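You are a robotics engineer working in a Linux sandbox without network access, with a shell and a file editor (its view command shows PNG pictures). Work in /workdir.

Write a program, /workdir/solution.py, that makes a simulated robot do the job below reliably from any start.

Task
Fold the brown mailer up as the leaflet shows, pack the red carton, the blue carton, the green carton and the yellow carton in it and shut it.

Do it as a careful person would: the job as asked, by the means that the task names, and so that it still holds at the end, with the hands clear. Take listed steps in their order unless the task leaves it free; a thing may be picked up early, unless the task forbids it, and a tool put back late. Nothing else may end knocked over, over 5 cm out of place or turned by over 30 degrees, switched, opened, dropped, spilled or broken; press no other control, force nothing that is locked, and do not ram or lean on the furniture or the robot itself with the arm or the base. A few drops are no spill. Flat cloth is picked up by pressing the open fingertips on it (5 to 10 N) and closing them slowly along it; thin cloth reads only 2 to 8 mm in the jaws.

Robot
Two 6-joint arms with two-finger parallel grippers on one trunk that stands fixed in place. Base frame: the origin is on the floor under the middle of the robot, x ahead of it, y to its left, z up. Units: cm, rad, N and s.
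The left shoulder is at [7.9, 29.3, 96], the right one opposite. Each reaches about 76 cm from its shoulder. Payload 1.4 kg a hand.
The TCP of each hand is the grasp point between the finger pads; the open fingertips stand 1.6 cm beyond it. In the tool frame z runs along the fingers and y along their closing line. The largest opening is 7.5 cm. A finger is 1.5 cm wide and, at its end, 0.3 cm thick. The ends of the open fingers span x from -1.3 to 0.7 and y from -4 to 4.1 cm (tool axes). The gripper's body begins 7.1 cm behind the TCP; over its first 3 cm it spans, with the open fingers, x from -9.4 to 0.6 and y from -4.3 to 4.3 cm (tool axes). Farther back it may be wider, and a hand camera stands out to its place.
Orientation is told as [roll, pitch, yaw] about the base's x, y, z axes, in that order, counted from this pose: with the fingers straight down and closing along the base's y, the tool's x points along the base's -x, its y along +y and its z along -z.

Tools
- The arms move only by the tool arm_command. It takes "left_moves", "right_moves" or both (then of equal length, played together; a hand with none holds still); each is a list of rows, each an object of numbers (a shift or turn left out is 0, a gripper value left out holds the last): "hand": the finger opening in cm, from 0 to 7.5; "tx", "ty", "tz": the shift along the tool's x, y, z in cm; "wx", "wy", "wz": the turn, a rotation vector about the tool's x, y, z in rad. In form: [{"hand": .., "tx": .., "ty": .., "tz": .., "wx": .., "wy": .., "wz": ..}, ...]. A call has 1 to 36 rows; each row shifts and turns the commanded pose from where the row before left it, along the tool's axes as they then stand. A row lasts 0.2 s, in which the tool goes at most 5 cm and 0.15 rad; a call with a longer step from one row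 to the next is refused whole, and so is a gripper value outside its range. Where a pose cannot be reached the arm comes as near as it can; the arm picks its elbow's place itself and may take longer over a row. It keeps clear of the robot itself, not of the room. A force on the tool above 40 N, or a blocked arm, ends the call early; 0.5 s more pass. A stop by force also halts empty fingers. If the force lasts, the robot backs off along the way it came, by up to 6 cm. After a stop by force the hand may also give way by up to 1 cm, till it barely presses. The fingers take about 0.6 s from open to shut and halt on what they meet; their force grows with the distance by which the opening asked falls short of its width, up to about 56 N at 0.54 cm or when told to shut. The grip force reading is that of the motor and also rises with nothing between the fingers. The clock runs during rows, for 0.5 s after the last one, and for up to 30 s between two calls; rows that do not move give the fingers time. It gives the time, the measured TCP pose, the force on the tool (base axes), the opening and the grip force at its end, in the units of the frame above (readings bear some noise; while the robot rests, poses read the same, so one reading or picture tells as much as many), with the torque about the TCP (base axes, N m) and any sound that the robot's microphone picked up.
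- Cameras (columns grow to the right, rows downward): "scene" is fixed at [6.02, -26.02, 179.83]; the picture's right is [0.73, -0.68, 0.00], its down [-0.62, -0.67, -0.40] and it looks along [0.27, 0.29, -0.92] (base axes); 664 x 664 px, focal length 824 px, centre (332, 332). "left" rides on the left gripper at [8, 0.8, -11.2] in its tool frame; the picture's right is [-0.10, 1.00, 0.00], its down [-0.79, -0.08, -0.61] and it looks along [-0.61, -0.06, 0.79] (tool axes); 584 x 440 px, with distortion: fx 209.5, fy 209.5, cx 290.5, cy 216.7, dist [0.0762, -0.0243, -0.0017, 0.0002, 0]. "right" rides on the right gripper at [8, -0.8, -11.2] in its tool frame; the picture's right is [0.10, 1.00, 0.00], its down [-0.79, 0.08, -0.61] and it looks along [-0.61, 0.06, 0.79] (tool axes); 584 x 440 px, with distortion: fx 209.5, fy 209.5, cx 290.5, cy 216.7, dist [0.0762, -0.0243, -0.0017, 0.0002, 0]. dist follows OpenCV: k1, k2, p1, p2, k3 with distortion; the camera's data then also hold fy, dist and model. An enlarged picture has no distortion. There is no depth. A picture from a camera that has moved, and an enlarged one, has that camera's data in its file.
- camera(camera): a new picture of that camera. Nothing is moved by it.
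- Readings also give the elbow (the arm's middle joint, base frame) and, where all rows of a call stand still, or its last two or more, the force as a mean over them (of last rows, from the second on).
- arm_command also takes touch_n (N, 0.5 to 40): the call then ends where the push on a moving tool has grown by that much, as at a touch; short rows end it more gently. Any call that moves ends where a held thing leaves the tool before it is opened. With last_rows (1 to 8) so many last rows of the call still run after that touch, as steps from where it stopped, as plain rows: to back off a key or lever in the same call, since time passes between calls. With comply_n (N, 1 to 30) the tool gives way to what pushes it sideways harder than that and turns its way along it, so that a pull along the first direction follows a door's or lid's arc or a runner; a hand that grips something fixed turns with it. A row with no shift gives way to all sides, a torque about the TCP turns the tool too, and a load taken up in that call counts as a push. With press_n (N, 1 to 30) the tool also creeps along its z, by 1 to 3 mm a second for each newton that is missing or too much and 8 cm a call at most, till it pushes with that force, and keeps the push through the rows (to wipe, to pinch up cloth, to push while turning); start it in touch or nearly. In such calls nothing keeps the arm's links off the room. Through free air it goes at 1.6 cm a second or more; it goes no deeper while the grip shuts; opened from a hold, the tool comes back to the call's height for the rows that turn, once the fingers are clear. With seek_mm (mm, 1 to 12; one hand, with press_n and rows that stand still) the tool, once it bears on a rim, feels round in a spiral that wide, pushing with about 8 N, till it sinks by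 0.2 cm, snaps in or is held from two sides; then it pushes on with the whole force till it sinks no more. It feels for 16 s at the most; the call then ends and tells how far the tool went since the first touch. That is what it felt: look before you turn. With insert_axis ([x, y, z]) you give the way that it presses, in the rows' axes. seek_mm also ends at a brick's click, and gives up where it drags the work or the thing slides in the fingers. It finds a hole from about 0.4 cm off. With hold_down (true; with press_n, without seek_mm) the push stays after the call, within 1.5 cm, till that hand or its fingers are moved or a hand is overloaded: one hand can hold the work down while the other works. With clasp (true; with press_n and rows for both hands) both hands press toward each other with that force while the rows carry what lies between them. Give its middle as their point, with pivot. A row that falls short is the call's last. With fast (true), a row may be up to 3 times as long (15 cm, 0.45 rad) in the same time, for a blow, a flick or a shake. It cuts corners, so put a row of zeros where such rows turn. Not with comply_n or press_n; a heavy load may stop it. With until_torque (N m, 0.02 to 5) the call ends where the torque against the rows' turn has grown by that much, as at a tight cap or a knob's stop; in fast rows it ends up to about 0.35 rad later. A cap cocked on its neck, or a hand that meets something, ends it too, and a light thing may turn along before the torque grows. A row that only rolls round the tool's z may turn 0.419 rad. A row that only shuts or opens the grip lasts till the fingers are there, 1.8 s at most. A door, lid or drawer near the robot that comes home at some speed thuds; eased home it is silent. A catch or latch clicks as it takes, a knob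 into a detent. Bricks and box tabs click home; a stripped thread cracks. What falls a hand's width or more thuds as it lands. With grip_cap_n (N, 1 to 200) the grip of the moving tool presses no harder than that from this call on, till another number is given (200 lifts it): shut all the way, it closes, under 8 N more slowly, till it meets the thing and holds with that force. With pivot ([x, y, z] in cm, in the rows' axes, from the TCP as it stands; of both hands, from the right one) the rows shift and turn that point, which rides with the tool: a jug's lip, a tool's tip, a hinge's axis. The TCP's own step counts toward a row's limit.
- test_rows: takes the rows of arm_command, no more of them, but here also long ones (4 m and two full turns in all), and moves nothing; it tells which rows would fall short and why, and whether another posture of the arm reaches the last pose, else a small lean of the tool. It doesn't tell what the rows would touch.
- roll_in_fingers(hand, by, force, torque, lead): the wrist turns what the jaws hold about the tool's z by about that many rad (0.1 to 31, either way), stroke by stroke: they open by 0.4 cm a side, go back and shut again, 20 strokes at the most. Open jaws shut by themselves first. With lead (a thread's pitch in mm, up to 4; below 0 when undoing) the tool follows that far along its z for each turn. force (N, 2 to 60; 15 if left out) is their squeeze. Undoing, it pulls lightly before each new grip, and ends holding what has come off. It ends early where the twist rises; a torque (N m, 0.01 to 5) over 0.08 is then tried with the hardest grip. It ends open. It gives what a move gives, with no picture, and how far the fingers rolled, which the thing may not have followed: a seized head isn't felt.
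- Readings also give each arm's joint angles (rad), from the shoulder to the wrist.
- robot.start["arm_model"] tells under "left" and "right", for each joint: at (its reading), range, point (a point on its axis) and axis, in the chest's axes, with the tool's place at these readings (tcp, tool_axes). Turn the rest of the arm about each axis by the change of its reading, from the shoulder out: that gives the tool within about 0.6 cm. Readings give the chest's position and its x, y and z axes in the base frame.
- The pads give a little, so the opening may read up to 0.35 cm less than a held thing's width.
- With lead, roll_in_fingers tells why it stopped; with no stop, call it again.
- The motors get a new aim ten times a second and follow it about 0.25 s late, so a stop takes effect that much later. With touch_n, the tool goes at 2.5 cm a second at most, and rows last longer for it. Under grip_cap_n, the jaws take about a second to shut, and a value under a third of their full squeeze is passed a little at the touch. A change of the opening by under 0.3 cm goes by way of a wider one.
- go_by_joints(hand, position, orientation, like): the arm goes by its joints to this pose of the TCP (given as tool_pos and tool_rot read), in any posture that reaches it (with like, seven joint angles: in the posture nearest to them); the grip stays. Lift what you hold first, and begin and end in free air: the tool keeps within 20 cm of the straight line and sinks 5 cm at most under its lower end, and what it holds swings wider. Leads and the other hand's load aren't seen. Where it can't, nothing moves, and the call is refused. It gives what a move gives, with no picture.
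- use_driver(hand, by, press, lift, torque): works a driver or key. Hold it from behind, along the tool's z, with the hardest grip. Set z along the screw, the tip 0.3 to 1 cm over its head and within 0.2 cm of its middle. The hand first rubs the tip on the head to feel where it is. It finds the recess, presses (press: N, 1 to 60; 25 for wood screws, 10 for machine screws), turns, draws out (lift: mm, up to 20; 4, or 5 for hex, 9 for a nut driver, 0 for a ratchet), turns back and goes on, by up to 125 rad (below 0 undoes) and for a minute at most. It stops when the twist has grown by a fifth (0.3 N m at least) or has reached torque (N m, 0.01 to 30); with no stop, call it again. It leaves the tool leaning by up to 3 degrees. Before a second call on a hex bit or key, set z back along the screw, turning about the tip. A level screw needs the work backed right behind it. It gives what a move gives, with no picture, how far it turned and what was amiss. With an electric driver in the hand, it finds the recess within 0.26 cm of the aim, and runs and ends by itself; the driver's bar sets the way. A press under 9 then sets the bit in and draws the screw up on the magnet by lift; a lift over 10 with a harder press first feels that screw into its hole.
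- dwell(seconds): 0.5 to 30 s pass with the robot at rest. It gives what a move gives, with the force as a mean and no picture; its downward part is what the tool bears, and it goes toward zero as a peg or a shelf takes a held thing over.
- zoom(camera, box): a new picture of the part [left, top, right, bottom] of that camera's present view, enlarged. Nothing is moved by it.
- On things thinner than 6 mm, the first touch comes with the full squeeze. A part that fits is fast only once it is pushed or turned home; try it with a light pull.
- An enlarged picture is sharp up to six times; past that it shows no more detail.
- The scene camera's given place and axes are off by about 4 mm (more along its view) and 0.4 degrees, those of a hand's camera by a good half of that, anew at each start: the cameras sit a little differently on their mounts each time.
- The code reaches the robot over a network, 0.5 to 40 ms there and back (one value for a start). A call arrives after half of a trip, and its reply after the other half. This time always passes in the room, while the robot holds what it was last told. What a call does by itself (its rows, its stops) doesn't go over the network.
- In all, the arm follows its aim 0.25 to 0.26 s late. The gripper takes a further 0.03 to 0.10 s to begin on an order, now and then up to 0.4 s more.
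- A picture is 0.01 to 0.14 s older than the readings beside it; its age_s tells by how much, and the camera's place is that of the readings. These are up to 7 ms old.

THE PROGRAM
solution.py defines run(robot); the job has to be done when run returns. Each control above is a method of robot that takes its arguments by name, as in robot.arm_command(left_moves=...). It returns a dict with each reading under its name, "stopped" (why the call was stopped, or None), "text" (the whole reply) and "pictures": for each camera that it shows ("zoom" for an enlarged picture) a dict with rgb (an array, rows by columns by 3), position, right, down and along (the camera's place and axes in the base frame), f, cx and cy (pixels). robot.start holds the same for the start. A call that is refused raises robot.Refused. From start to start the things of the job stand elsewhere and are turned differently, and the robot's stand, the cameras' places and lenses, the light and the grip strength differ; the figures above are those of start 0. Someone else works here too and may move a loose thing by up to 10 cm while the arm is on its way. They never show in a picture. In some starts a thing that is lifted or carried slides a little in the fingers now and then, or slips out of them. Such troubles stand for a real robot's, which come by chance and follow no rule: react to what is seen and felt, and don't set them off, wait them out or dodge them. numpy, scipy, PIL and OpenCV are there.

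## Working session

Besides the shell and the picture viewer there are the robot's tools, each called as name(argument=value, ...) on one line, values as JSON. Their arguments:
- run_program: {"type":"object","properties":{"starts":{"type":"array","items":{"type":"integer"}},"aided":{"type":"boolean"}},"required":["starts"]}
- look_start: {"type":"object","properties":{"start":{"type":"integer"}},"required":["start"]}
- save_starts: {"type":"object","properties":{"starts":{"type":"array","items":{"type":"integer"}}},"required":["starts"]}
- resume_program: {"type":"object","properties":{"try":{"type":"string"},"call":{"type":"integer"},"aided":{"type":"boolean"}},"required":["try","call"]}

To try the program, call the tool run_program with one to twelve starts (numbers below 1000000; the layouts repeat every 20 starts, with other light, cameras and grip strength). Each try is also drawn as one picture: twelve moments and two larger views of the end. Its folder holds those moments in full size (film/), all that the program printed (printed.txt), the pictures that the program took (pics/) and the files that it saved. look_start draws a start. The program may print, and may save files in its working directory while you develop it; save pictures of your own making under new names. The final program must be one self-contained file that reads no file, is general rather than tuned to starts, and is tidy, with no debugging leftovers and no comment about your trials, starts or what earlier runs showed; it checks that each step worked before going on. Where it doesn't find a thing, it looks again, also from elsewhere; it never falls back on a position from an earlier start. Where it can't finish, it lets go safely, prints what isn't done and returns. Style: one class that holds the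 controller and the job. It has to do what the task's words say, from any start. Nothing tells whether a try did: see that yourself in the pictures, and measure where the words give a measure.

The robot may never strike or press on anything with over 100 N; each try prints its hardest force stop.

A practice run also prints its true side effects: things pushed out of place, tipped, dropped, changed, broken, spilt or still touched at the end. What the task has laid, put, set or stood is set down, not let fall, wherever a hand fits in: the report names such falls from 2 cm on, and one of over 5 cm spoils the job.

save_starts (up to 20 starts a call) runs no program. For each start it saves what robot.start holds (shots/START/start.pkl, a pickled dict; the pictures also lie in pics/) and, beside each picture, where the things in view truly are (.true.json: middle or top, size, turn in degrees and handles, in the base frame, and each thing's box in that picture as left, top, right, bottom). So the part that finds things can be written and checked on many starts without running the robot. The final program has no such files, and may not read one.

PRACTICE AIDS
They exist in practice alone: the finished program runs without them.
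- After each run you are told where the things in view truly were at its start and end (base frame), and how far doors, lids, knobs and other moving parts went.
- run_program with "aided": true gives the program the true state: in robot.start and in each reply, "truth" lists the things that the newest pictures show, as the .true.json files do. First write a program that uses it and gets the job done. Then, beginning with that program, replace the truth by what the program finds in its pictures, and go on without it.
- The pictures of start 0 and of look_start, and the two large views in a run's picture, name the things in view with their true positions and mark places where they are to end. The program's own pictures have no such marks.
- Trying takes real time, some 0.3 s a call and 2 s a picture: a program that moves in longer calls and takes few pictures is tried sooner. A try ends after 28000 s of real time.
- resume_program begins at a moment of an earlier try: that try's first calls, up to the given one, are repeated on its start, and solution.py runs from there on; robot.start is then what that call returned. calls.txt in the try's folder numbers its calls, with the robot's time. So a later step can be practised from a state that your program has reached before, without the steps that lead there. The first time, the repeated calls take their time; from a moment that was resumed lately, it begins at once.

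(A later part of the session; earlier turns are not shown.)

```bash
cd /workdir && sed -n 1,520p solution.py
```

```text
"""Folds a flat mailer into a box, packs four cartons in it and shuts it.

Lengths are in cm, forces in N, and angles in degrees (joint angles in rad).

The box frame has its origin on the table under the middle of the mailer's base:
u points to the lid, v to the left, z up.  Every move is written for the left
hand in that frame and is mirrored in v for the right hand.  A hand's pose is
that of the point between its fingertips.
"""
import re
from collections import namedtuple
from contextlib import suppress
from copy import copy
from functools import cache
from itertools import product
from types import SimpleNamespace

import cv2
import numpy as np
from scipy.ndimage import map_coordinates
from scipy.optimize import least_squares
from scipy.spatial.distance import cdist
from scipy.spatial.transform import Rotation

LEFT, RIGHT = SIDES = (1, -1)
SCENE = 0
NAME = {LEFT: 'left', RIGHT: 'right', SCENE: 'scene'}
U, V, Z = np.eye(3)
TABLE = 74.0                                    # height
LEAFLET = 42.0                                  # width

# The robot.
DOWN = np.diag([-1.0, 1.0, -1.0])               # tool axes with the fingers straight down
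TIP = 1.6                                       # fingertips beyond the TCP
JOINTS = [0, 1, 3, 4, 5, 6]                     # the joints that move
EASY = np.array([0.3, 0.5, 1.6, 0.8, 1.57, 0])  # a posture in the middle of the work
STIFFNESS = np.array([250, 380, 250, 12, 10, 10.0])         # of the servos, N m / rad
FRICTION = np.array([0.4, 1.0, 0.8, 0.09, 0.08, 0.08])      # of the joints, N m
FLEX = np.radians([0.04, 0.04, 0.04, 0.5, 0.5, 0.5])        # unread bending, rad / N m

# Where a hand looks at the blank from to calibrate itself: distance, yaw, lean ahead and inward.
POSTURES = [(34, 0, 0, 30), (27, 30, 15, 45), (24, 0, -12, 25), (24, 0, 0, 0), (30, 40, 20, 5), (25, 0, 25, -12),
            (32, -45, 5, 0), (24, -90, 0, -8), (26, -90, 35, 10), (30, -130, 15, 20), (24, -90, -10, 20),
            (30, -90, 0, 60), (26, -80, 20, 42), (26, -40, 0, 35), (33, 0, 10, 45)]

# Where a hand may wait while the scene camera looks: ahead, out to its side, and above the table.
PARKING = [(26, 44, 23), (35, 55, 18), (16, 52, 30), (36, 40, 30), (30, 30, 34), (35, 20, 35), (20, 20, 24)]

# The mailer.
CARD = 0.3                                      # thickness
HALF_U, HALF_V = 5.15, 8.83                     # half the base
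WALL, LID, EAR = 5.5, 9.9, 4.72                 # lengths from hinge to far end
EAR_V, WING_V = 8.5, 7.72                       # hinges of the ears and of the lid's wings
BACK_HINGE = np.array([HALF_U, 0, CARD / 2])
FLAP_U = -2.4                                   # where the side flaps are handled
END = {'back': 1, 'front': -1}

# The cartons.
HUES = {'red': (0, 14, 0.5), 'blue': (218, 22, 0.4),        # hue, its spread, least saturation
        'green': (145, 35, 0.35), 'yellow': (47, 8, 0.58)}
COLOURS = list(HUES)
CARTON = np.array([6.2, 3.2, 2.0])

# A waypoint of a hand: tip, axes, opening and the force it is to exert.  None keeps the last.
Way = namedtuple('Way', 'p R grip force', defaults=(None,) * 4)


def vec(*values):
    return np.array(values, float)


def unit(vector):
    return vector / (np.linalg.norm(vector, axis=-1, keepdims=True) + 1e-12)


def dot(first, second):
    return (first * second).sum(-1)


def cos(angle):
    return np.cos(np.radians(angle))


def sin(angle):
    return np.sin(np.radians(angle))


def rotation(vector):
    """The matrix of a rotation vector in rad."""
    return cv2.Rodrigues(np.array(vector, float))[0]


def rotation_vector(matrix):
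    return Rotation.from_matrix(matrix).as_rotvec()


def turn(x=0.0, y=0.0, z=0.0):
    """The matrix of a rotation vector in degrees."""
    return rotation(np.radians([x, y, z]))


def frame(pose):
    """Origin and axes of something that lies on the table at (x, y, yaw)."""
    return vec(pose[0], pose[1], TABLE), turn(z=pose[2])


def stance(yaw=0.0, ahead=0.0, inward=0.0):
    """Tool axes: turned by yaw, then the fingers leant to point ahead and inward."""
    return turn(y=-ahead) @ turn(x=-inward) @ turn(z=yaw) @ DOWN


def arc(centre, start, toward, radius, angle):
    """The point at `angle` on a circle that begins along `start` and bends `toward`."""
    return centre + radius * (cos(angle) * start + sin(angle) * toward)


def swung(way, pivot, matrix):
    """A waypoint turned about a pivot."""
    return way._replace(p=pivot + matrix @ (way.p - pivot), R=matrix @ way.R)


def pads(first, second, pointing, force=None):
    """The waypoint that puts one fingertip on each of two points."""
    y = unit(second - first)
    z = unit(pointing - y * (pointing @ y))
    return Way((first + second) / 2, np.column_stack([np.cross(y, z), y, z]),
               min(np.linalg.norm(second - first), 7.5), force)


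def on_flap(wall, end, force):
    """The waypoint that pushes a side flap's end, with the outer wall and the end at these angles from the table."""
    normal, over = arc(0, Z, -V, 1, end), 0.62 * (end > 180)
    p = arc(arc(vec(FLAP_U, HALF_V - over, CARD / 2), V, Z, WALL, wall), V, Z, 4.2 - over, end) - 0.35 * normal
    return Way(p, stance(0, min(0.6 * wall, 30), np.interp(wall, [45, 85], [45, 28])), 0, force * normal)


def forward(arm, q):
    """Tip, tool axes, joint points and joint axes of an arm's nominal model."""
    R, shift, points, axes = np.eye(3), np.zeros(3), [], []
    for point, axis, angle in zip(arm.points, arm.axes, q - arm.home_q):
        step = rotation(axis * angle)
        points.append(R @ point + shift)
        axes.append(R @ axis)
        shift, R = shift + R @ (point - step @ point), R @ step
    return R @ arm.home_p + shift, R @ arm.home_R, np.array(points), np.array(axes)


def inverse(arm, p, R, q, margin=1.0):
    """Joint angles that put the tip at p and the axes as near R as the limits allow.

    Also gives by how many degrees the axes are missed.
    """
    low = arm.limits[:, 0] + margin * vec(0.05, 0.05, 0.75, 0.1, 0.1, 0.1)
    high = arm.limits[:, 1] - margin * vec(0.05, 0.05, 0.05, 0.1, 0.1, 0.1)
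    q = np.clip(q, low, high)
    for _ in range(60):
        tip, tool, points, axes = forward(arm, q)
        error = np.r_[p - tip, 2 * rotation_vector(R @ tool.T)]
        jacobian = np.r_[np.cross(axes, tip - points).T, 2 * axes.T]
        for _ in range(3):
            step = np.linalg.solve(jacobian.T @ jacobian + 0.02 * np.eye(6), jacobian.T @ error)
            stuck = ((q <= low) & (step < 0)) | ((q >= high) & (step > 0))
            if not stuck.any():
                break
            jacobian[:, stuck] = 0
        size = np.abs(step).max()
        q = np.clip(q + step * 0.3 / max(size, 0.3), low, high)
        if size < 5e-4:
            break
    return q, np.degrees(np.linalg.norm(error) / 2)


def joint_error(arm, q, fit):
    """True minus read joint angles: offsets, and bending under the arm's own weight."""
    tip, R, points, axes = forward(arm, q)
    masses = vec(0, 1.47, 0.98, 0.47, 0.4, 0.7)
    centres = np.array([points[0], points[1:3].mean(0), points[2:4].mean(0), points[4], points[5],
                        tip + R @ vec(-4.4, 0, -10.6)])
    levers = np.array([masses[j:] @ (centres[j:] - points[j]) for j in range(6)])
    torque = (np.cross(levers, -0.0981 * Z) * axes).sum(1)
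    return np.radians(fit[:6]) + (FLEX + np.radians(fit[6:12])) * torque


def stand_error(fit):
    """Rotation and shift from an arm's nominal base frame to the true one."""
    R, middle = turn(*fit[15:18]), vec(35, 0, TABLE)
    return R, middle - R @ middle + fit[12:15]


def true_pose(arm, q, fit):
    """Where tip and tool axes really are when the joints read q."""
    p, R = forward(arm, q + joint_error(arm, q, fit))[:2]
    tilt, shift = stand_error(fit)
    return tilt @ p + shift, tilt @ R


def between(first, second, part):
    """The waypoint a part of the way from one to another."""
    return Way(first.p + part * (second.p - first.p),
               rotation(part * rotation_vector(second.R @ first.R.T)) @ first.R, second.grip)


def corners(middle, half):
    return middle + np.array(list(product((-1, 1), repeat=3))) * half


def hand_parts(grip):
    """The corners of the convex parts of a hand, in its tool axes from the tip."""
    sections = [(0, -0.55, 0.2), (-2.7, -3.15, 0.75), (-4.8, -5.3, 1.5), (-6.6, -9.4, 2.2), (-7.8, -9.4, 2.4)]
    parts = [np.array([(x, side * (grip / 2 + y), z) for z, back, thick in pair
                       for x, y in product((0.6, back), (0, thick))])
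             for side in SIDES for pair in zip(sections, sections[1:])]
    return parts + [corners(vec(-4.4, 0, -8.6), vec(5, 4.3, 0.8)), corners(vec(-4.4, 0, -16), vec(3.2, 3.2, 7)),
                    corners(vec(8.7, 0, -13.8), vec(1.4, 2, 1.4)), corners(vec(3, 0, -13.8), vec(5, 1, 0.8))]


@cache
def hand_points(grip):
    """Points all over a hand, in its tool axes from the tip."""
    points = [(share * part + (1 - share) * part[:, None]).reshape(-1, 3)
              for part in hand_parts(grip) for share in (0.25, 0.5)]
    return np.unique(np.vstack(points), axis=0)


# A box that stands on the table: its (x, y, yaw) and its length, width and height.
Block = namedtuple('Block', 'pose size')
BEAM = Block(vec(0, 0, 0), vec(37.5, 200, 14))   # the robot's own, with the distance that it keeps from it


def block_points(block):
    origin, axes = frame(block.pose)
    return origin + np.array(list(product((-0.5, 0, 0.5), (-0.5, 0, 0.5), (0, 1)))) * block.size @ axes.T


def gap(points, block):
    """How far the nearest of some points is outside a block."""
    origin, axes = frame(block.pose)
    return (np.abs((points - origin) @ axes) - block.size * vec(0.5, 0.5, 1)).max(1).min()


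def off_beam(way):
    """A waypoint in the base frame, leant back as far as it takes to keep the hand off the robot's beam."""
    for back in range(0, 50, 2):
        R = turn(y=back) @ way.R
        if gap(way.p + hand_points(0) @ R.T, BEAM) > 0:
            break
    return way._replace(R=R)


# A panel of the flat blank: what it hangs on, a point and the axis of that hinge, and its outline.
Panel = namedtuple('Panel', 'parent pivot axis outline')


def make_panels():
    def flat(*points):
        return np.array([(u, v, 0.0) for u, v in points])

    def doubled(mirror, *points):
        return np.r_[flat(*points), flat(*points)[::-1] * (1 - 2 * mirror)]
    panels = {
        'base': Panel(None, HALF_U * U, V, doubled(V, (-HALF_U, HALF_V), (HALF_U, HALF_V))),
        'front': Panel('base', -HALF_U * U, V, doubled(V, (-HALF_U, 8.53), (-10.62, 8.53), (-10.62, 1.08),
                                                       (-10.08, 0.93), (-9.6, 0.4))),
        'back': Panel('base', HALF_U * U, -V, doubled(V, (HALF_U, 8.53), (10.65, 8.53))),
        'lid': Panel('back', 10.65 * U, -V, doubled(V, (10.65, 7.75), (20.55, 7.75))),
        'tuck': Panel('lid', 20.55 * U, -V, doubled(V, (20.55, 7.25), (23.15, 7.25), (24, 7.08), (24.72, 6.6),
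                                                    (25.2, 5.88), (25.37, 5.03)))}
    ear = flat((10.43, 8.53), (10.27, 10.75), (8.83, 13.22), (5.8, 13.22), (5.42, 12.85), (5.42, 8.53))
    wing = flat((10.87, 7.75), (11, 8.4), (11.35, 9.2), (11.85, 9.9), (12.8, 10.8), (13.85, 11.55), (15, 12.3),
                (18.25, 12.3), (19.85, 7.75))
    for s in SIDES:
        for name, parent, v, outline in (
                ('front ear', 'front', EAR_V, ear * (1 - 2 * U)), ('back ear', 'back', EAR_V, ear),
                ('outer', 'base', HALF_V, doubled(U, (HALF_U, HALF_V), (5.28, 9.4), (5.28, 14.38))),
                ('top', ('outer', s), 14.33, doubled(U, (4.87, 14.38), (4.84, 15))),
                ('inner', ('top', s), 15, doubled(U, (4.84, 15), (4.56, 20.31), (1, 20.31), (0.8, 20.6))),
                ('wing', 'lid', WING_V, wing)):
            panels[name, s] = Panel(parent, s * v * V, s * U, outline * vec(1, s, 1))
    return panels


PANELS = make_panels()
HINGES = list(PANELS)                           # that of the base is its tipping about the back crease

# Points along the outlines of the flat panels, with the ways along and out of the outline.
Edges = namedtuple('Edges', 'panel point along out')


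def index_panels():
    """The panels' edges, a map of the flat blank in mm, and which hinges carry each panel."""
    edges, chart, carries = [], np.full((600, 600), -1, 'i2'), np.eye(len(PANELS))
    for k, panel in enumerate(PANELS.values()):
        outline = panel.outline
        sense = np.sign(np.cross(outline, np.roll(outline, -1, 0))[:, 2].sum())
        for start, side in zip(outline, np.roll(outline, -1, 0) - outline):
            count = int(np.linalg.norm(side) / 0.6)
            edges += [(k, start + side * (n + 0.5) / count, unit(side), sense * np.cross(unit(side), Z))
                      for n in range(count)]
        cv2.fillPoly(chart, [np.round((outline[:, :2] + 30) * 10).astype('i4')], k)
        if panel.parent:
            carries[k] += carries[HINGES.index(panel.parent)]
    return Edges(*map(np.array, zip(*edges))), chart, carries


EDGES, PANEL_MAP, CARRIES = index_panels()


def shape_of(state):
    """Origin and axes of every panel, from the mailer's x, y, yaw and its hinges' angles."""
    origin, axes = frame(state)
    frames = {None: (origin + CARD / 2 * Z, axes)}
    for (name, panel), angle in zip(PANELS.items(), state[3:]):
        origin, axes = frames[panel.parent]
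        bent = axes @ turn(*panel.axis * angle)
        frames[name] = origin + (axes - bent) @ panel.pivot, bent
    return tuple(np.array([frames[name][part] for name in PANELS]) for part in (0, 1))


# A camera: place, axes (right, down, along), focal length, centre, distortion and picture size.
Camera = namedtuple('Camera', 'p R f centre dist size')

# A picture with its camera: the depth of what blocks the view, the colours, and how brown and how light it is.
View = namedtuple('View', 'camera blocked hsv brown light', defaults=(None,) * 3)


def camera_of(picture):
    axes = np.column_stack([picture['right'], picture['down'], picture['along']])
    return Camera(np.array(picture['position'], float), Rotation.from_matrix(axes).as_matrix(),
                  vec(picture['f'], picture.get('fy', picture['f'])), vec(picture['cx'], picture['cy']) - 0.5,
                  picture.get('dist'), np.array(picture['rgb'].shape[1::-1]))


def mounted(lens, p, R, fit):
    """The camera of a hand that is at a pose."""
    return lens._replace(p=p + R @ (lens.p + fit[18:21]), R=R @ turn(*fit[21:]) @ lens.R)


def fit_arm(arm, sightings):
    """An arm's calibration, from pairs of joint readings and the place that its camera had."""
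    stiffness = np.repeat([0.03, 0.2, 0.1, 0.3], 6)

    def misfit(fit):
        errors = [stiffness * fit]
        for q, seen in sightings:
            p, R = true_pose(arm, q, fit)
            camera = mounted(arm.lens, p, R, fit)
            swing = seen.R @ camera.R.T
            errors += [seen.p + swing @ (p - camera.p) - p, 17 * cv2.Rodrigues(swing)[0][:, 0]]
        return np.concatenate(errors)
    now = misfit(arm.fit)
    slopes = np.column_stack([(misfit(arm.fit + step) - now) / 0.05 for step in 0.05 * np.eye(24)])
    return arm.fit - np.linalg.lstsq(slopes, now, rcond=None)[0]


def depth(camera, points):
    return (points - camera.p) @ camera.R[:, 2]


def project(camera, points):
    local = (points - camera.p) @ camera.R
    flat = local[..., :2] / np.maximum(local[..., 2:], 0.5)
    if camera.dist is not None:
        k1, k2, p1, p2, k3 = camera.dist
        r2 = np.minimum((flat ** 2).sum(-1, keepdims=True), 3.3)
        flat = flat * (1 + r2 * (k1 + r2 * (k2 + r2 * k3)) + 2 * (flat @ vec(p2, p1))[..., None]) + r2 * vec(p2, p1)
    return flat * camera.f + camera.centre


def grey_of(picture):
    """The colour that grey has for a camera, from a picture that is mostly grey."""
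    rgb = cv2.blur(picture['rgb'].astype('f4'), (5, 5)).reshape(-1, 3)
    rgb = rgb[rgb[:, 1] >= np.percentile(rgb[:, 1], 40)] + 1
    return np.median(rgb / rgb[:, 1:2], axis=0)


def depth_map(camera, solids):
    """For each pixel, the depth of the nearest of some convex things, which are given by their corners."""
    depths = np.full(camera.size[::-1], 1e3, 'f4')
    for points in sorted(solids, key=lambda points: -depth(camera, points).min()):
        nearest = depth(camera, points).min()
        if nearest > 2:
            hull = cv2.convexHull(project(camera, points).astype('i4'))
            cv2.fillConvexPoly(depths, hull, nearest)
            cv2.polylines(depths, [hull], True, nearest, int(min(1 + camera.f[0] / nearest, 30)))
    return depths


def view_of(picture, grey, camera, solids):
    """Prepares a picture.  `solids` are the things that may block the view."""
    rgb = cv2.GaussianBlur(picture['rgb'].astype('f4') / grey, (0, 0), 0.7)
    brown = (rgb[..., 0] - rgb[..., 2]) / (rgb[..., 0] + rgb[..., 2] + 12)
    return View(camera, depth_map(camera, solids), cv2.cvtColor(rgb, cv2.COLOR_RGB2HSV),
                np.clip(brown / 0.25, 0, 1.3), np.log(rgb.sum(2) + 30))


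def sample(view, image, points):
    """An image's values where some points appear; nan outside the picture."""
    pixels = project(view.camera, points)
    return map_coordinates(image, [pixels[..., 1], pixels[..., 0]], order=1, cval=np.nan)


def in_sight(view, points):
    return sample(view, view.blocked, points) > depth(view.camera, points) + 1


def first_hit(eye, points, shape):
    """The first panel on the ray to each point, and how far beyond the point it lies."""
    origins, axes = shape
    starts, rays = np.einsum('ki,kij->kj', eye - origins, axes)[:, None], unit(points - eye) @ axes
    reach = -starts[..., 2] / (rays[..., 2] + 1e-9)
    cells = np.clip((starts[..., :2] + reach[..., None] * rays[..., :2] + 30) * 10 + 0.5, 0, 599).astype(int)
    reach[(PANEL_MAP[cells[..., 1], cells[..., 0]] != np.arange(len(axes))[:, None]) | (reach < 0)] = np.inf
    return reach.argmin(0), reach.min(0) - np.linalg.norm(points - eye, axis=1)


def contours(view, shape):
    """Points on the visible edges of the mailer.

    With each come its outward normal across the line of sight, its panel, and whether it is on the silhouette.
    """
    origins, axes = shape
    panel, eye = EDGES.panel, view.camera.p
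    points, along, out = (np.einsum('nij,nj->ni', axes[panel], part) for part in EDGES[1:])
    points += origins[panel]
    face, rays = axes[panel, :, 2], unit(points - eye)
    across = np.cross(rays, along)
    normals = unit(across) * np.sign(dot(across, out))[:, None]
    near_face = -face * np.sign(dot(face, rays))[:, None]
    points += CARD / 2 * near_face * np.where(dot(near_face, normals) > 0, 1, 0.5)[:, None]
    behind, drop = first_hit(eye, points + 0.4 * normals, shape)
    distinct = (drop * np.abs(dot(face, rays)) > 1) | (np.abs(dot(axes[behind, :, 2], face)) < 0.7)
    seen = (distinct & (drop > -0.7) & (first_hit(eye, points, shape)[1] > -0.6)
            & (np.linalg.norm(across, axis=1) > 0.3) & in_sight(view, points))
    return points[seen], normals[seen], panel[seen], np.isinf(drop[seen])


def table_colour(view, state):
    """The colour that the grey table has round the mailer."""
    points, normals, _, silhouette = contours(view, shape_of(state))
    channels = cv2.split(cv2.cvtColor(view.hsv, cv2.COLOR_HSV2RGB))
    colour = np.nanmedian([sample(view, channel, (points + normals)[silhouette]) for channel in channels], axis=1)
    return colour / colour[1]


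def find_edges(view, points, normals, silhouette, radius):
    """How far along its normal the edge in the picture lies from each point, and how clear it is (0 to 1)."""
    step = np.maximum(radius / 7, 0.6 * depth(view.camera, points) / view.camera.f[0])
    probes = points[:, None] + (normals * step[:, None])[:, None] * np.arange(-11, 12)[:, None]
    brown, light = (np.diff(sample(view, image, probes)) for image in (view.brown, view.light))
    slopes = np.nan_to_num(np.where(silhouette[:, None], -brown, 1.5 * np.abs(light)))
    strength = np.lib.stride_tricks.sliding_window_view(slopes, 6, 1) @ vec(0.3, 0.7, 1, 1, 0.7, 0.3)
    before, middle, after = strength[:, :-2], strength[:, 1:-1], strength[:, 2:]
    peaks = np.clip(middle, 0, 0.7) * (middle > np.maximum(before, after))
    best = np.arange(len(points)), (peaks * np.exp(-(np.arange(-7, 8) / 8) ** 2)).argmax(1)
    fine = np.clip((after - before)[best] / (4 * middle - 2 * before - 2 * after + 1e-9)[best], -0.5, 0.5)
    return (best[1] - 7 + fine) * step, np.clip((peaks[best] - 0.15) / 0.3, 0, 1)


def fit_edges(views, state, slack, camera_slack, radii):
    """Moves the mailer's model and the cameras so that its edges lie on those in the pictures.

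    `state` is x, y, yaw and the hinges' angles; `slack` is how far each may be off, and
    `camera_slack` that of each camera, in cm and degrees.  Gives the new state and views,
    and for each view the number of silhouette points that match and the number in sight.
    """
    slack = np.r_[slack, np.repeat(camera_slack, 3)]
    moved, views, count = np.zeros(len(slack)), list(views), len(state)
    for radius in radii:
        shape = origins, axes = shape_of(state)
        pivots = origins + np.einsum('kij,kj->ki', axes, [panel.pivot for panel in PANELS.values()])
        hinges = np.einsum('kij,kj->ki', axes, [panel.axis for panel in PANELS.values()])
        rows, offsets, weights, matches = [], [], [], []
        for k, view in enumerate(views):
            points, normals, panel, silhouette = contours(view, shape)
            offset, clear = find_edges(view, points, normals, silhouette, radius)
            row = np.zeros((len(points), len(slack)))
            row[:, :2] = normals[:, :2]
            row[:, 2] = np.radians(np.cross(points - frame(state)[0], normals)[:, 2])
            row[:, 3:count] = CARRIES[panel] * np.radians(
                np.cross(points, normals) @ hinges.T - normals @ np.cross(hinges, pivots).T)
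            row[:, count + 6 * k:][:, :6] = -np.c_[normals, np.radians(np.cross(points - view.camera.p, normals))]
            rows.append(row * slack)
            offsets.append(offset)
            weights.append(clear * np.where(silhouette, 1, 0.3 * (radius < 0.8)))
            matches.append((((clear > 0) & (np.abs(offset) < 0.15))[silhouette].sum(), silhouette.sum()))
        rows, offsets, weights = map(np.concatenate, (rows, offsets, weights))
        change = np.zeros(len(slack))
        for scale in (radius / 2, radius / 4, radius / 5, radius / 5):
            weighted = rows.T * weights / (scale ** 2 + (offsets - rows @ change) ** 2) / 6
            change = np.linalg.solve(weighted @ rows + np.eye(len(slack)), weighted @ offsets - moved)
        moved += change
        change *= slack
        state = state + change[:count]
        views = [view._replace(camera=view.camera._replace(p=view.camera.p + shift, R=turn(*swing) @ view.camera.R))
                 for view, (shift, swing) in zip(views, change[count:].reshape(-1, 2, 3))]
    return state, views, np.array(matches)


def search_pose(views, state, reach, swing):
    """The state, shifted and turned as far as need be, whose silhouette fits the pictures best."""
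    shifts = np.array(list(product(np.arange(-reach, reach + 0.1, 1.2), repeat=2))) @ np.eye(2, 3)
    found = []
    for yaw in np.arange(-swing, swing + 1, 5):
        turned, score = np.r_[state[:2], state[2] + yaw, state[3:]], 0
        for view in views:
            points, normals, _, silhouette = contours(view._replace(blocked=view.blocked + 1e3), shape_of(turned))
            points, normals = points[silhouette][::2] + shifts[:, None], normals[silhouette][::2]
            inside, outside = (sample(view, view.brown, points + side * normals).clip(0.3, 0.7) for side in (-0.9, 0.9))
            score = score + np.nansum((inside - outside) * in_sight(view, points), axis=1)
        turned[:3] += shifts[np.argmax(score)]
        found.append((np.max(score), turned))
    return max(found, key=lambda pair: pair[0])[1]


def agreement(views, state, radius=0.5):
    """How well the edges of the mailer in a state agree with the pictures.  Edges that coincide count once."""
    shape, total = shape_of(state), 0
    for view in views:
        points, normals, _, silhouette = contours(view, shape)
        offset, clear = find_edges(view, points, normals, silhouette, radius)
```

```bash
cd /workdir && sed -n 520,1000p solution.py
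```

```text
        offset, clear = find_edges(view, points, normals, silhouette, radius)
        found = project(view.camera, points + offset[:, None] * normals) / view.camera.f
        crowd = np.clip(1 - cdist(found, found) * depth(view.camera, points) / 0.6, 0, 1).sum(0)
        total += (clear * np.exp(-2 * (offset / radius) ** 2) - 0.35) @ (np.where(silhouette, 1, 0.7) / crowd)
    return total


def search_hinges(views, state, hinges, choices, radius=0.5):
    """The state, with some hinges at whichever choice of angles agrees best with the pictures."""
    def merit(other):
        return agreement(views, other, radius) - min(np.abs(other - state).max() / 5, 3)
    states = np.tile(state, (len(choices), 1))
    states[:, [3 + HINGES.index(hinge) for hinge in hinges]] = np.reshape(choices, (len(choices), -1))
    return max([state, *states], key=merit)


def fit_mailer(views, state, slack, hinges):
    """Fits the mailer's model to the pictures, of which the first is the scene camera's.

    The named hinges may be at any angle.  Gives the agreement, the part of the silhouette that matches, and the state.
    """
    def best_fit(*settings):
        fits = [fit_edges(views, state, slack * free, camera_slack, radii) for free, radii in settings]
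        return max(fits, key=lambda fit: agreement(fit[1], fit[0]))
    camera_slack, rigid = [0.05, 0.02] + [0.08, 0.2] * (len(views) - 1), np.arange(len(state)) < 3
    state, views, _ = best_fit((rigid, (2, 1.4, 1, 0.7, 0.5)), (1, (2, 1.4, 1, 0.7, 0.5)), (1, (0.7, 0.5, 0.5)))
    for s in SIDES:
        if ('top', s) in hinges:                # a side wall's end curls as one
            choices = [(outer, 0.37 * curl, 0.63 * curl) for outer in range(0, 91, 6) for curl in range(0, 200, 15)]
            state = search_hinges(views, state, [('outer', s), ('top', s), ('inner', s)], choices, 0.8)
    for hinge in hinges:
        state = search_hinges(views, state, [hinge], range(-48, 140, 4))
    for hinge, play in zip(HINGES[1:], slack[4:]):
        if play > 1 or hinge in hinges:
            state = search_hinges(views, state, [hinge], state[3 + HINGES.index(hinge)] + play * np.arange(-5, 6))
    state, views, matches = best_fit((rigid, (0.35, 0.35)), (1, (0.35, 0.35)), (1, (0.7, 0.5, 0.35)))
    return agreement(views, state), matches[:, 0].sum() / (matches[:, 1].sum() + 10), state


def patch_of(view, colour, paler=1.0):
    """The pixels that have a carton's colour, with the paler ones that adjoin them, and the spots that they look at."""
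    hue, saturation, value = view.hsv.transpose(2, 0, 1)
    middle, spread, least = HUES[colour]
    off = np.where(value * saturation > 14, np.abs((hue - middle + 180) % 360 - 180), 180)
    strong, weak = (cv2.medianBlur(((off < spread + 2 * (part - 1)) & (saturation > least / part)).astype('u1'), 3)
                    for part in (1, paler))
    regions, camera = cv2.connectedComponents(weak)[1], view.camera
    pixels = np.argwhere(np.isin(regions, regions[strong > 0]))[:, ::-1]
    rays = np.c_[(pixels - camera.centre) / camera.f, np.ones(len(pixels))] @ camera.R.T
    return pixels, (camera.p + rays * (TABLE + 1.5 - camera.p[2]) / np.minimum(rays[:, 2:], -1e-3))[:, :2]


def fit_carton(view, colour, area):
    """The block on the table that best explains a patch of a carton's colour, after its misfit in cm."""
    def misfit(pose, size, extent):
        return (project(camera, block_points(Block(pose, size))) @ ways).max(0) - extent - 0.07
    camera, fits, spots = view.camera, [(np.inf, None)], patch_of(view, colour)[1]
    spots = spots[((spots > area[0]) & (spots < area[1])).all(1)]
    if len(spots) < 25:
        return fits[0]
    spots = spots[::len(spots) // 300 + 1]
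    centre = spots[(np.linalg.norm(spots - spots[:, None], axis=2) < 4).sum(1).argmax()]
    ways = np.array([(cos(a), sin(a)) for a in range(0, 360, 10)]).T * depth(camera, vec(*centre, TABLE)) / camera.f[0]
    for paler in (1, 1.7, 2.8):                 # glare bleaches the glossy print
        pixels, spots = patch_of(view, colour, paler)
        for _ in range(3):
            near = np.linalg.norm(spots - centre, axis=1) < 6.5
            centre = spots[near].mean(0)
        extent = (pixels[near] @ ways).max(0)
        for order, doubt in (((0, 1, 2), 1), ((0, 2, 1), 2.5), ((1, 2, 0), 3.5)):
            known = CARTON[list(order)], extent
            start = min((vec(*centre, yaw) for yaw in range(0, 180, 15)),
                        key=lambda pose: misfit(pose, *known).reshape(2, -1).sum(0).std())
            fit = least_squares(misfit, start, args=known, loss='soft_l1', f_scale=0.08, x_scale=(1, 1, 20))
            fits.append((np.abs(fit.fun).mean() * doubt, Block(fit.x, known[0])))
    return min(fits, key=lambda pair: pair[0])


class MailerJob:
    """The controller of the two arms and the job they do.

    A step that meets trouble raises InterruptedError and is tried again; one that
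    cannot be done raises RuntimeError, which ends the job.
    """

    def __init__(self, robot):
        self.robot = robot
        self.reading = robot.start
        self.arm = {s: self.make_arm(s) for s in SIDES}
        for s in SIDES:
            self.accept_pose(s)
        self.scene = self.given_scene = camera_of(robot.start['pictures']['scene'])
        self.grey = {eye: grey_of(robot.start['pictures'][NAME[eye]]) for eye in NAME}
        self.box = np.zeros(3)                  # x, y and yaw of the mailer
        self.work = np.zeros(3)                 # where it is folded and packed
        self.fold = dict.fromkeys(HINGES, 0.0)  # its hinges' angles
        self.locking = None                     # the side whose tab was last worked at
        self.latched = set()                    # sides whose tab has clicked home
        self.cartons = {}                       # colour: where that carton was last seen
        self.slots = {}                         # colour: u and v at which that carton was packed
        self.confirmed = None                   # the carton that a second look has found unmoved
        self.table = None                       # corners of the area known to be table
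        self.leaflet = None                     # x and y of the middle of its foot
        self.lead = LEFT                        # the hand that first lifts the blank

    # ------------------------------------------------------------------ controller

    def make_arm(self, s):
        """An arm's model and state.  `fit` holds its calibration."""
        model = self.reading['arm_model'][NAME[s]]
        chest = np.array(self.reading['chest position'])
        tool = Rotation.from_matrix(np.transpose(model['tool_axes'])).as_matrix()
        lens = camera_of(self.reading['pictures'][NAME[s]])
        p, R = self.read_pose(s)
        return SimpleNamespace(
            home_q=np.array(model['at'])[JOINTS], limits=np.array(model['range'])[JOINTS],
            points=np.array(model['point'])[JOINTS] + chest, axes=unit(np.array(model['axis'])[JOINTS]),
            home_p=chest + model['tcp'] + TIP * tool[:, 2], home_R=tool, fit=np.zeros(24),
            lens=lens._replace(p=R.T @ (lens.p - p), R=R.T @ lens.R),
            aim=Way(grip=min(self.width(s), 7.5), force=np.zeros(3)), holds=None, way_out=[], trail=[], adrift=False)

    def read_pose(self, s):
        R = Rotation.from_euler('xyz', self.reading[NAME[s] + '_tool_rot']).as_matrix() @ DOWN
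        return self.reading[NAME[s] + '_tool_pos'] + TIP * R[:, 2], R

    def read_joints(self, s):
        guess = np.array(self.reading[NAME[s] + '_joint angles'])[JOINTS]
        return inverse(self.arm[s], *self.read_pose(s), guess, margin=-1)[0]

    def width(self, s):
        return self.reading[NAME[s] + '_gripper_width']

    def load(self, s, q, force):
        """The joint torques with which a fingertip exerts a force."""
        tip, _, points, axes = forward(self.arm[s], q)
        return np.cross(axes, tip - points) @ force / 100

    def hand_pose(self, s):
        """Where a hand really is, in the base frame."""
        arm, q = self.arm[s], self.read_joints(s)
        return true_pose(arm, q - FLEX * self.load(s, q, arm.aim.force), arm.fit)

    def accept_pose(self, s):
        """Takes the pose that a hand has as the one it was sent to."""
        arm = self.arm[s]
        arm.aim = Way(*self.hand_pose(s), arm.aim.grip, np.zeros(3))
        arm.q, arm.sent, arm.lead = self.read_joints(s), Way(*self.read_pose(s)), np.zeros(6)

    def to_base(self, s, way):
        """A waypoint in a hand's mirrored box frame, given in the base frame."""
        origin, axes = frame(self.box)
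        mirror = vec(1, s, 1)
        p, R, force = (None if part is None else axes * mirror @ part for part in (way.p, way.R, way.force))
        return Way(None if p is None else origin + p, None if R is None else R * mirror, way.grip, force)

    def to_box(self, s, p, R=DOWN):
        """A pose in the base frame, given as a waypoint in a hand's mirrored box frame."""
        origin, axes = frame(self.box)
        mirror = vec(1, s, 1)
        return Way((p - origin) @ axes * mirror, (axes * mirror).T @ R * mirror)

    def tip(self, s):
        return self.to_box(s, *self.hand_pose(s)).p

    def aim(self, s):
        return self.to_box(s, *self.arm[s].aim[:2])

    def solve(self, s, p, R, q):
        """True joint angles for a pose in the base frame, and the degrees by which it is missed."""
        tilt, shift = stand_error(self.arm[s].fit)
        return inverse(self.arm[s], tilt.T @ (p - shift), tilt.T @ R, q)

    def strain(self, s, way):
        """By how many degrees a hand's axes must give way for it to reach a waypoint."""
        return self.solve(s, *self.to_base(s, way)[:2], EASY)[1]

    def plan(self, s, ways, step):
        """Commanded tip, axes and opening, row by row, that take a hand through waypoints."""
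        arm, commands = self.arm[s], []
        for way in ways:
            old = arm.aim
            new = arm.aim = off_beam(Way(*(a if b is None else b for a, b in zip(old, self.to_base(s, way)))))
            swing = rotation_vector(new.R @ old.R.T)
            count = int(np.ceil(max(1, np.linalg.norm(new.p - old.p) / step,
                                    np.linalg.norm(swing) / (0.125 * min(1, step)),
                                    np.linalg.norm(new.force - old.force) / 4)))
            notches = int(abs(new.grip - old.grip) / 0.32)      # the jaws make no smaller steps
            if not notches:
                arm.aim = new._replace(grip=old.grip)
            for part in np.arange(1, count + 1) / count:
                grip = old.grip + (new.grip - old.grip) * np.ceil(part * notches) / max(notches, 1)
                arm.trail.append(between(old, new._replace(grip=grip), part))
                q = self.solve(s, *arm.trail[-1][:2], arm.q)[0]
                arm.lead = np.clip(arm.lead + 3 * (q - arm.q), -FRICTION / STIFFNESS, FRICTION / STIFFNESS)
                arm.q = q
                push = self.load(s, q, old.force + part * (new.force - old.force)) * (1 / STIFFNESS + FLEX)
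                order = q - joint_error(arm, q, arm.fit) + arm.lead + push
                order = np.clip(order, arm.limits[:, 0] + 0.02, arm.limits[:, 1] - 0.02)
                commands.append(Way(*forward(arm, order)[:2], round(float(np.clip(grip, 0, 7.5)), 2)))
        return commands

    def rows(self, s, commands):
        """The rows of arm_command for a list of commands, each with its place in that list."""
        arm, rows = self.arm[s], []
        for index, (p, R, grip, _) in enumerate(commands):
            old_p, old_R, old_grip, _ = arm.sent
            shift = p - TIP * R[:, 2] - (old_p - TIP * old_R[:, 2])
            swing = rotation_vector(old_R.T @ R)
            count = int(np.ceil(max(1, np.linalg.norm(shift) / 4.95, np.linalg.norm(swing) / 0.148)))
            for k in range(count):
                values = np.r_[shift @ old_R @ rotation(swing * k / count), swing] / count
                row = dict(zip(('tx', 'ty', 'tz', 'wx', 'wy', 'wz'), values.tolist()))
                rows.append((index, row if grip == old_grip else dict(row, hand=grip)))
            arm.sent = Way(p, R, grip)
        return rows

    def move(self, ways, step=4.0, wait=0.0, carrying=False, **options):
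        """Takes each hand in `ways` through its waypoints at `step` cm a row, then waits."""
        def are_within(distance):
            return all(np.linalg.norm(self.tip(s) - self.aim(s).p) < distance for s in ways)
        trodden = {s: len(self.arm[s].trail) for s in ways}
        commands = {s: self.plan(s, ways[s], step) for s in ways}
        count = max(map(len, commands.values())) + round(wait / 0.2)
        commands = {s: (found + found[-1:] * count)[:count] for s, found in commands.items()}
        done = 0
        for _ in range(9):
            rows = {s: self.rows(s, found[done:]) for s, found in commands.items()}
            trouble, row = self.play({s: [row for _, row in found] for s, found in rows.items()}, options)
            if not trouble:
                if are_within(3.3):
                    return
                trouble, done = 'something is in the way of the hand', count
                break
            done += min(found[min(row, len(found) - 1)][0] for found in rows.values())
            short = re.search(r'out of reach.*short by ([\d.]+) cm', trouble)
            for s in ways:
                asked, reached = commands[s][done], Way(*self.read_pose(s))
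                part = float(short[1]) / np.linalg.norm(asked.p - reached.p) if short else 1
                self.arm[s].sent = between(asked, reached, min(part, 1))
            if short and are_within(1):
                return
            if short and done + 1 < count:
                done += 1
            elif 'left the tool' not in trouble or carrying:
                break
        for s in ways:
            del self.arm[s].trail[trodden[s] + done:]
        if done < count:
            for s in SIDES:
                self.accept_pose(s)
        raise InterruptedError(trouble)

    def play(self, rows, options):
        """Sends rows to the robot.  Gives why it stopped, if it did, and in which row."""
        count = max(map(len, rows.values()))
        for first in range(0, count, 36):
            last = min(first + 36, count)
            moves = {NAME[s] + '_moves': (found + [{'tx': 0.0}] * count)[first:last] for s, found in rows.items()}
            self.reading = self.robot.arm_command(**moves, **options)
            text = self.reading['text']
            if self.locking and 'click' in text:
                self.latched.add(self.locking)
            short = re.search(r'out of reach.*', text)
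            trouble = self.reading['stopped'] or (short and short.group())
            if trouble:
                for arm in self.arm.values():
                    arm.adrift = True
                row = re.search(r'row (\d+)', trouble)
                return trouble, (first + int(row.group(1)) if row else last) - 1
        return None, count

    def go(self, s, *ways, **options):
        self.move({s: ways}, **options)

    def settle(self, s, way, **options):
        """Goes to a waypoint in free air; gives the force that makes up for what it is missed by."""
        trim = np.zeros(3)
        for _ in range(3):
            self.go(s, way._replace(force=trim), **options)
            miss = (way.p - self.tip(s)) * vec(1, 1, 0)
            if np.linalg.norm(miss) < 0.12:
                break
            trim = np.clip(trim + 1.8 * miss, -1.5, 1.5)
        return trim

    def approach(self, s, *ways):
        """Goes through free air to the work, and notes the way to come back by."""
        self.arm[s].way_out = [Way(way.p, way.R) for way in reversed(ways)]
        self.go(s, *ways)

    def lookout(self, s):
        """The waypoint from which an idle hand watches the mailer."""
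        p = vec(max(self.box[0], 31), self.box[1] + 24 * s, TABLE + 14)
        return self.to_box(s, p, stance(inward=30 * s))._replace(grip=7.5)

    def leaving_order(self):
        """Both hands: the one that is farther in first, unless it holds the mailer."""
        return sorted(SIDES, key=lambda s: (self.arm[s].holds not in (None, *COLOURS), self.tip(s)[1]))

    def withdraw(self, s):
        """Lets go of whatever a hand holds or presses, and takes it back to its lookout."""
        arm = self.arm[s]
        if arm.aim.force.any():
            self.go(s, Way(force=0 * Z))
        if arm.holds in ('front', 'lid', 'ear'):
            self.go(s, Way(grip=4.0), wait=0.4)
        ways, arm.holds, arm.way_out = arm.way_out, None, []
        if ways:
            self.go(s, ways[0], step=1.5)
        if ways or np.linalg.norm(self.aim(s).p - self.lookout(s).p) > 3:
            self.go(s, *ways[1:], self.lookout(s), grip_cap_n=200)
        arm.trail = []
        if arm.adrift:
            self.anchor(s)

    def anchor(self, s):
        """Commands a free hand's pose absolutely.  Rows are relative, and a stop leaves their origin in doubt."""
        p, R, _, _ = self.arm[s].sent
        self.reading = self.robot.go_by_joints(
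            hand=NAME[s], position=(p - TIP * R[:, 2]).tolist(), like=self.reading[NAME[s] + '_joint angles'],
            orientation=Rotation.from_matrix(R @ DOWN).as_euler('xyz').tolist())
        self.arm[s].adrift = False

    def escape(self, s):
        """After trouble: takes a hand back the way it came, or else straight up.  A carton is put back where it was."""
        arm, here = self.arm[s], self.tip(s)
        back = [self.to_box(s, p, R)._replace(grip=grip) for p, R, grip, _ in arm.trail[::-1]]
        while back[1:] and np.linalg.norm(back[1].p - here) < np.linalg.norm(back[0].p - here) + 0.01:
            del back[0]
        loaded = arm.holds in COLOURS and self.width(s) > 1.5
        unload = [way for way in back if loaded and way.grip]
        for attempt in range(4):
            if attempt or arm.holds in COLOURS and not loaded:
                p, R, _, _ = self.aim(s)
                clear = p - 2 * R[:, 2] + max(3, 9 - p[2]) * Z
                aside = Way(vec(clear[0], max(clear[1], 20), clear[2]))
                over = Way(unload[0].p + 8 * Z, unload[0].R) if unload else aside
                arm.way_out = [Way(clear), over, *[Way(way.p) for way in unload[:1]], *unload]
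            elif back and (loaded or not arm.holds):
                arm.way_out = back
            try:
                return self.withdraw(s)
            except InterruptedError as trouble:
                print(f'freeing the {NAME[s]} hand: {trouble}')
        raise RuntimeError(f'the {NAME[s]} hand is stuck')


    # ------------------------------------------------------------------ seeing

    def arm_parts(self, s, q, p, R):
        """The corners of the convex parts of an arm, from its joint angles and its hand's pose."""
        _, shoulder, elbow, wrist, hand, _ = forward(self.arm[s], q)[2]
        links = (shoulder, elbow), (elbow + 5 * Z, wrist), (wrist, hand)
        return ([p + part @ R.T for part in hand_parts(self.width(s))]
                + [np.r_[corners(a, 3.6), corners(b, 3.6)] for a, b in links])

    def solids(self):
        """The corners of the robot's convex parts."""
        beam = [corners(vec(5, y, 82.9), vec(11.8, 6, 3)) for y in range(-36, 37, 12)]
        return beam + [part for s in SIDES for part in self.arm_parts(s, self.read_joints(s), *self.hand_pose(s))]

    def camera(self, eye):
        """A camera as it really stands, and its axes as the robot gives them."""
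        if eye == SCENE:
            return self.scene, self.given_scene.R
        arm = self.arm[eye]
        return mounted(arm.lens, *self.hand_pose(eye), arm.fit), self.read_pose(eye)[1] @ arm.lens.R

    def view(self, eye, points=None):
        """Takes a picture: the whole one, or an enlarged one of the part that holds some points."""
        camera, given = self.camera(eye)
        if points is None:
            picture = self.robot.camera(camera=NAME[eye])['pictures'][NAME[eye]]
        else:
            pixels = project(camera, points)
            low = np.clip(pixels.min(0), 0, camera.size - 80)
            box = np.r_[low, np.clip(pixels.max(0), low + 80, camera.size)].astype(int).tolist()
            picture = self.robot.zoom(camera=NAME[eye], box=box)['pictures']['zoom']
        taken = camera_of(picture)
        taken = taken._replace(p=camera.p, R=camera.R @ given.T @ taken.R)
        return view_of(picture, self.grey[eye], taken, self.solids())

    def state(self):
        return np.r_[self.box, list(self.fold.values())]

    def eyes(self):
        """The scene camera and those of the hands that are not at work."""
        return [SCENE] + [s for s in SIDES if not self.arm[s].way_out]

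    def mailer_views(self, state, margin):
        origins, axes = shape_of(state)
        points = origins[EDGES.panel] + np.einsum('nij,nj->ni', axes[EDGES.panel], EDGES.point)
        return [self.view(eye, np.vstack([corners(point, vec(margin, margin, 1)) for point in points[::8]]))
                for eye in self.eyes()]

    def is_latched(self, hinge):
        return hinge[1] in self.latched and hinge[0] != 'wing'

    def slack(self):
        """How far the mailer's x, y, yaw and hinges are likely to have moved since the last look."""
        def play(hinge):
            if self.is_latched(hinge):
                return 0.3
            return 3 if abs(self.fold[hinge]) > 3 or hinge == 'lid' else 0.7
        return np.r_[1.5, 1.5, 5, list(map(play, HINGES))]

    def adopt(self, state):
        self.box, self.fold = state[:3], dict(zip(HINGES, state[3:]))

    def glance(self, *hinges):
        """Finds the mailer if it lies about as expected.  The named hinges may be far from their supposed angles."""
        _, matched, state = fit_mailer(self.mailer_views(self.state(), 3), self.state(), self.slack(), hinges)
        if matched > 0.72:
            self.adopt(state)
        return matched > 0.72

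    def look(self, *hinges):
        """Finds the mailer by a glance or, failing that, by a wide search from several places."""
        def best(fits):
            return max(fits, key=lambda fit: fit[0])
        hinges = [hinge for hinge in hinges if not self.is_latched(hinge)]
        if self.glance(*hinges):
            return
        expected, slack = self.state(), self.slack()
        loose = [hinge for hinge, play in zip(HINGES, slack[3:]) if play > 1 or hinge in hinges]
        for spot in (None, vec(-4, 27, 22), vec(4, 20, 30)):
            for s in self.eyes()[1:] if spot is not None else ():
                self.go(s, Way(spot), wait=0.4)
            views = self.mailer_views(expected, 14)
            starts = expected, search_pose(views, expected, 12, 40)
            _, _, state = best(fit_mailer(views, start, slack, hinges) for start in starts)
            views = self.mailer_views(state, 3)
            _, matched, state = best(fit_mailer(views, state, slack, scan) for scan in (hinges, loose))
            if matched > 0.55:
                self.adopt(state)
                return
        raise InterruptedError('the mailer cannot be made out')

    def park(self, s, spot=PARKING[0]):
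        """Takes a hand out to its side of the robot."""
        self.go(s, self.to_box(s, spot * vec(1, s, 1) + TABLE * Z)._replace(grip=7.5))

    def parking_places(self, s):
        """Where a hand may wait; first come the places where its arm hides least of the table."""
        def hidden(spot):
            q = self.solve(s, spot * vec(1, s, 1) + TABLE * Z, DOWN, EASY)[0]
            view = View(self.scene, depth_map(self.scene, self.arm_parts(s, q, *forward(self.arm[s], q)[:2])))
            return 0.02 * PARKING.index(spot) - in_sight(view, points).mean()
        points = np.array(list(product(range(22, 65, 3), self.box[1] + np.arange(-21, 22, 3), [TABLE])))
        return sorted(PARKING, key=hidden)

    def find_blank(self, camera_slack=(0, 0)):
        """Finds the flat blank; with some slack, also corrects the scene camera's place by it."""
        flat = np.zeros(len(HINGES))
        for spots in zip(*map(self.parking_places, SIDES)):
            for s, spot in zip(SIDES, spots):
                self.park(s, spot)
            view = self.view(SCENE, corners(vec(41, 0, TABLE), vec(32, 40, 0)))
            state = search_pose([view], np.r_[34, 0, 0, flat], 24, 50)
            state, (view,), ((matched, seen),) = fit_edges(
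                [view], state, np.r_[30, 30, 90, flat], camera_slack, (2, 1.4, 1, 0.6, 0.4, 0.4))
            if matched > max(0.8 * seen, 70):
                self.box, self.scene = state[:3], view.camera
                self.grey[SCENE] *= table_colour(view, state)
                self.note_table()
                return self.find_leaflet(view)
        raise RuntimeError('the mailer was not found')

    def note_table(self):
        """Notes the area in which the blank and the cartons lie."""
        origin, axes = frame(self.box)
        points = np.vstack([origin + EDGES.point @ axes.T, *map(block_points, self.cartons.values())])[:, :2]
        self.table = np.array([points.min(0), points.max(0)])

    def find_leaflet(self, view):
        """Finds the leaflet: its foot, where the table beyond the blank turns white, and its two ends."""
        def contrast(points, step):
            lighter, darker = (np.where(in_sight(view, spots), sample(view, view.light, spots), np.nan)
                               for spots in (points + step, points - step))
            return np.ma.masked_invalid(np.clip(lighter - darker, -0.3, 0.3))
```

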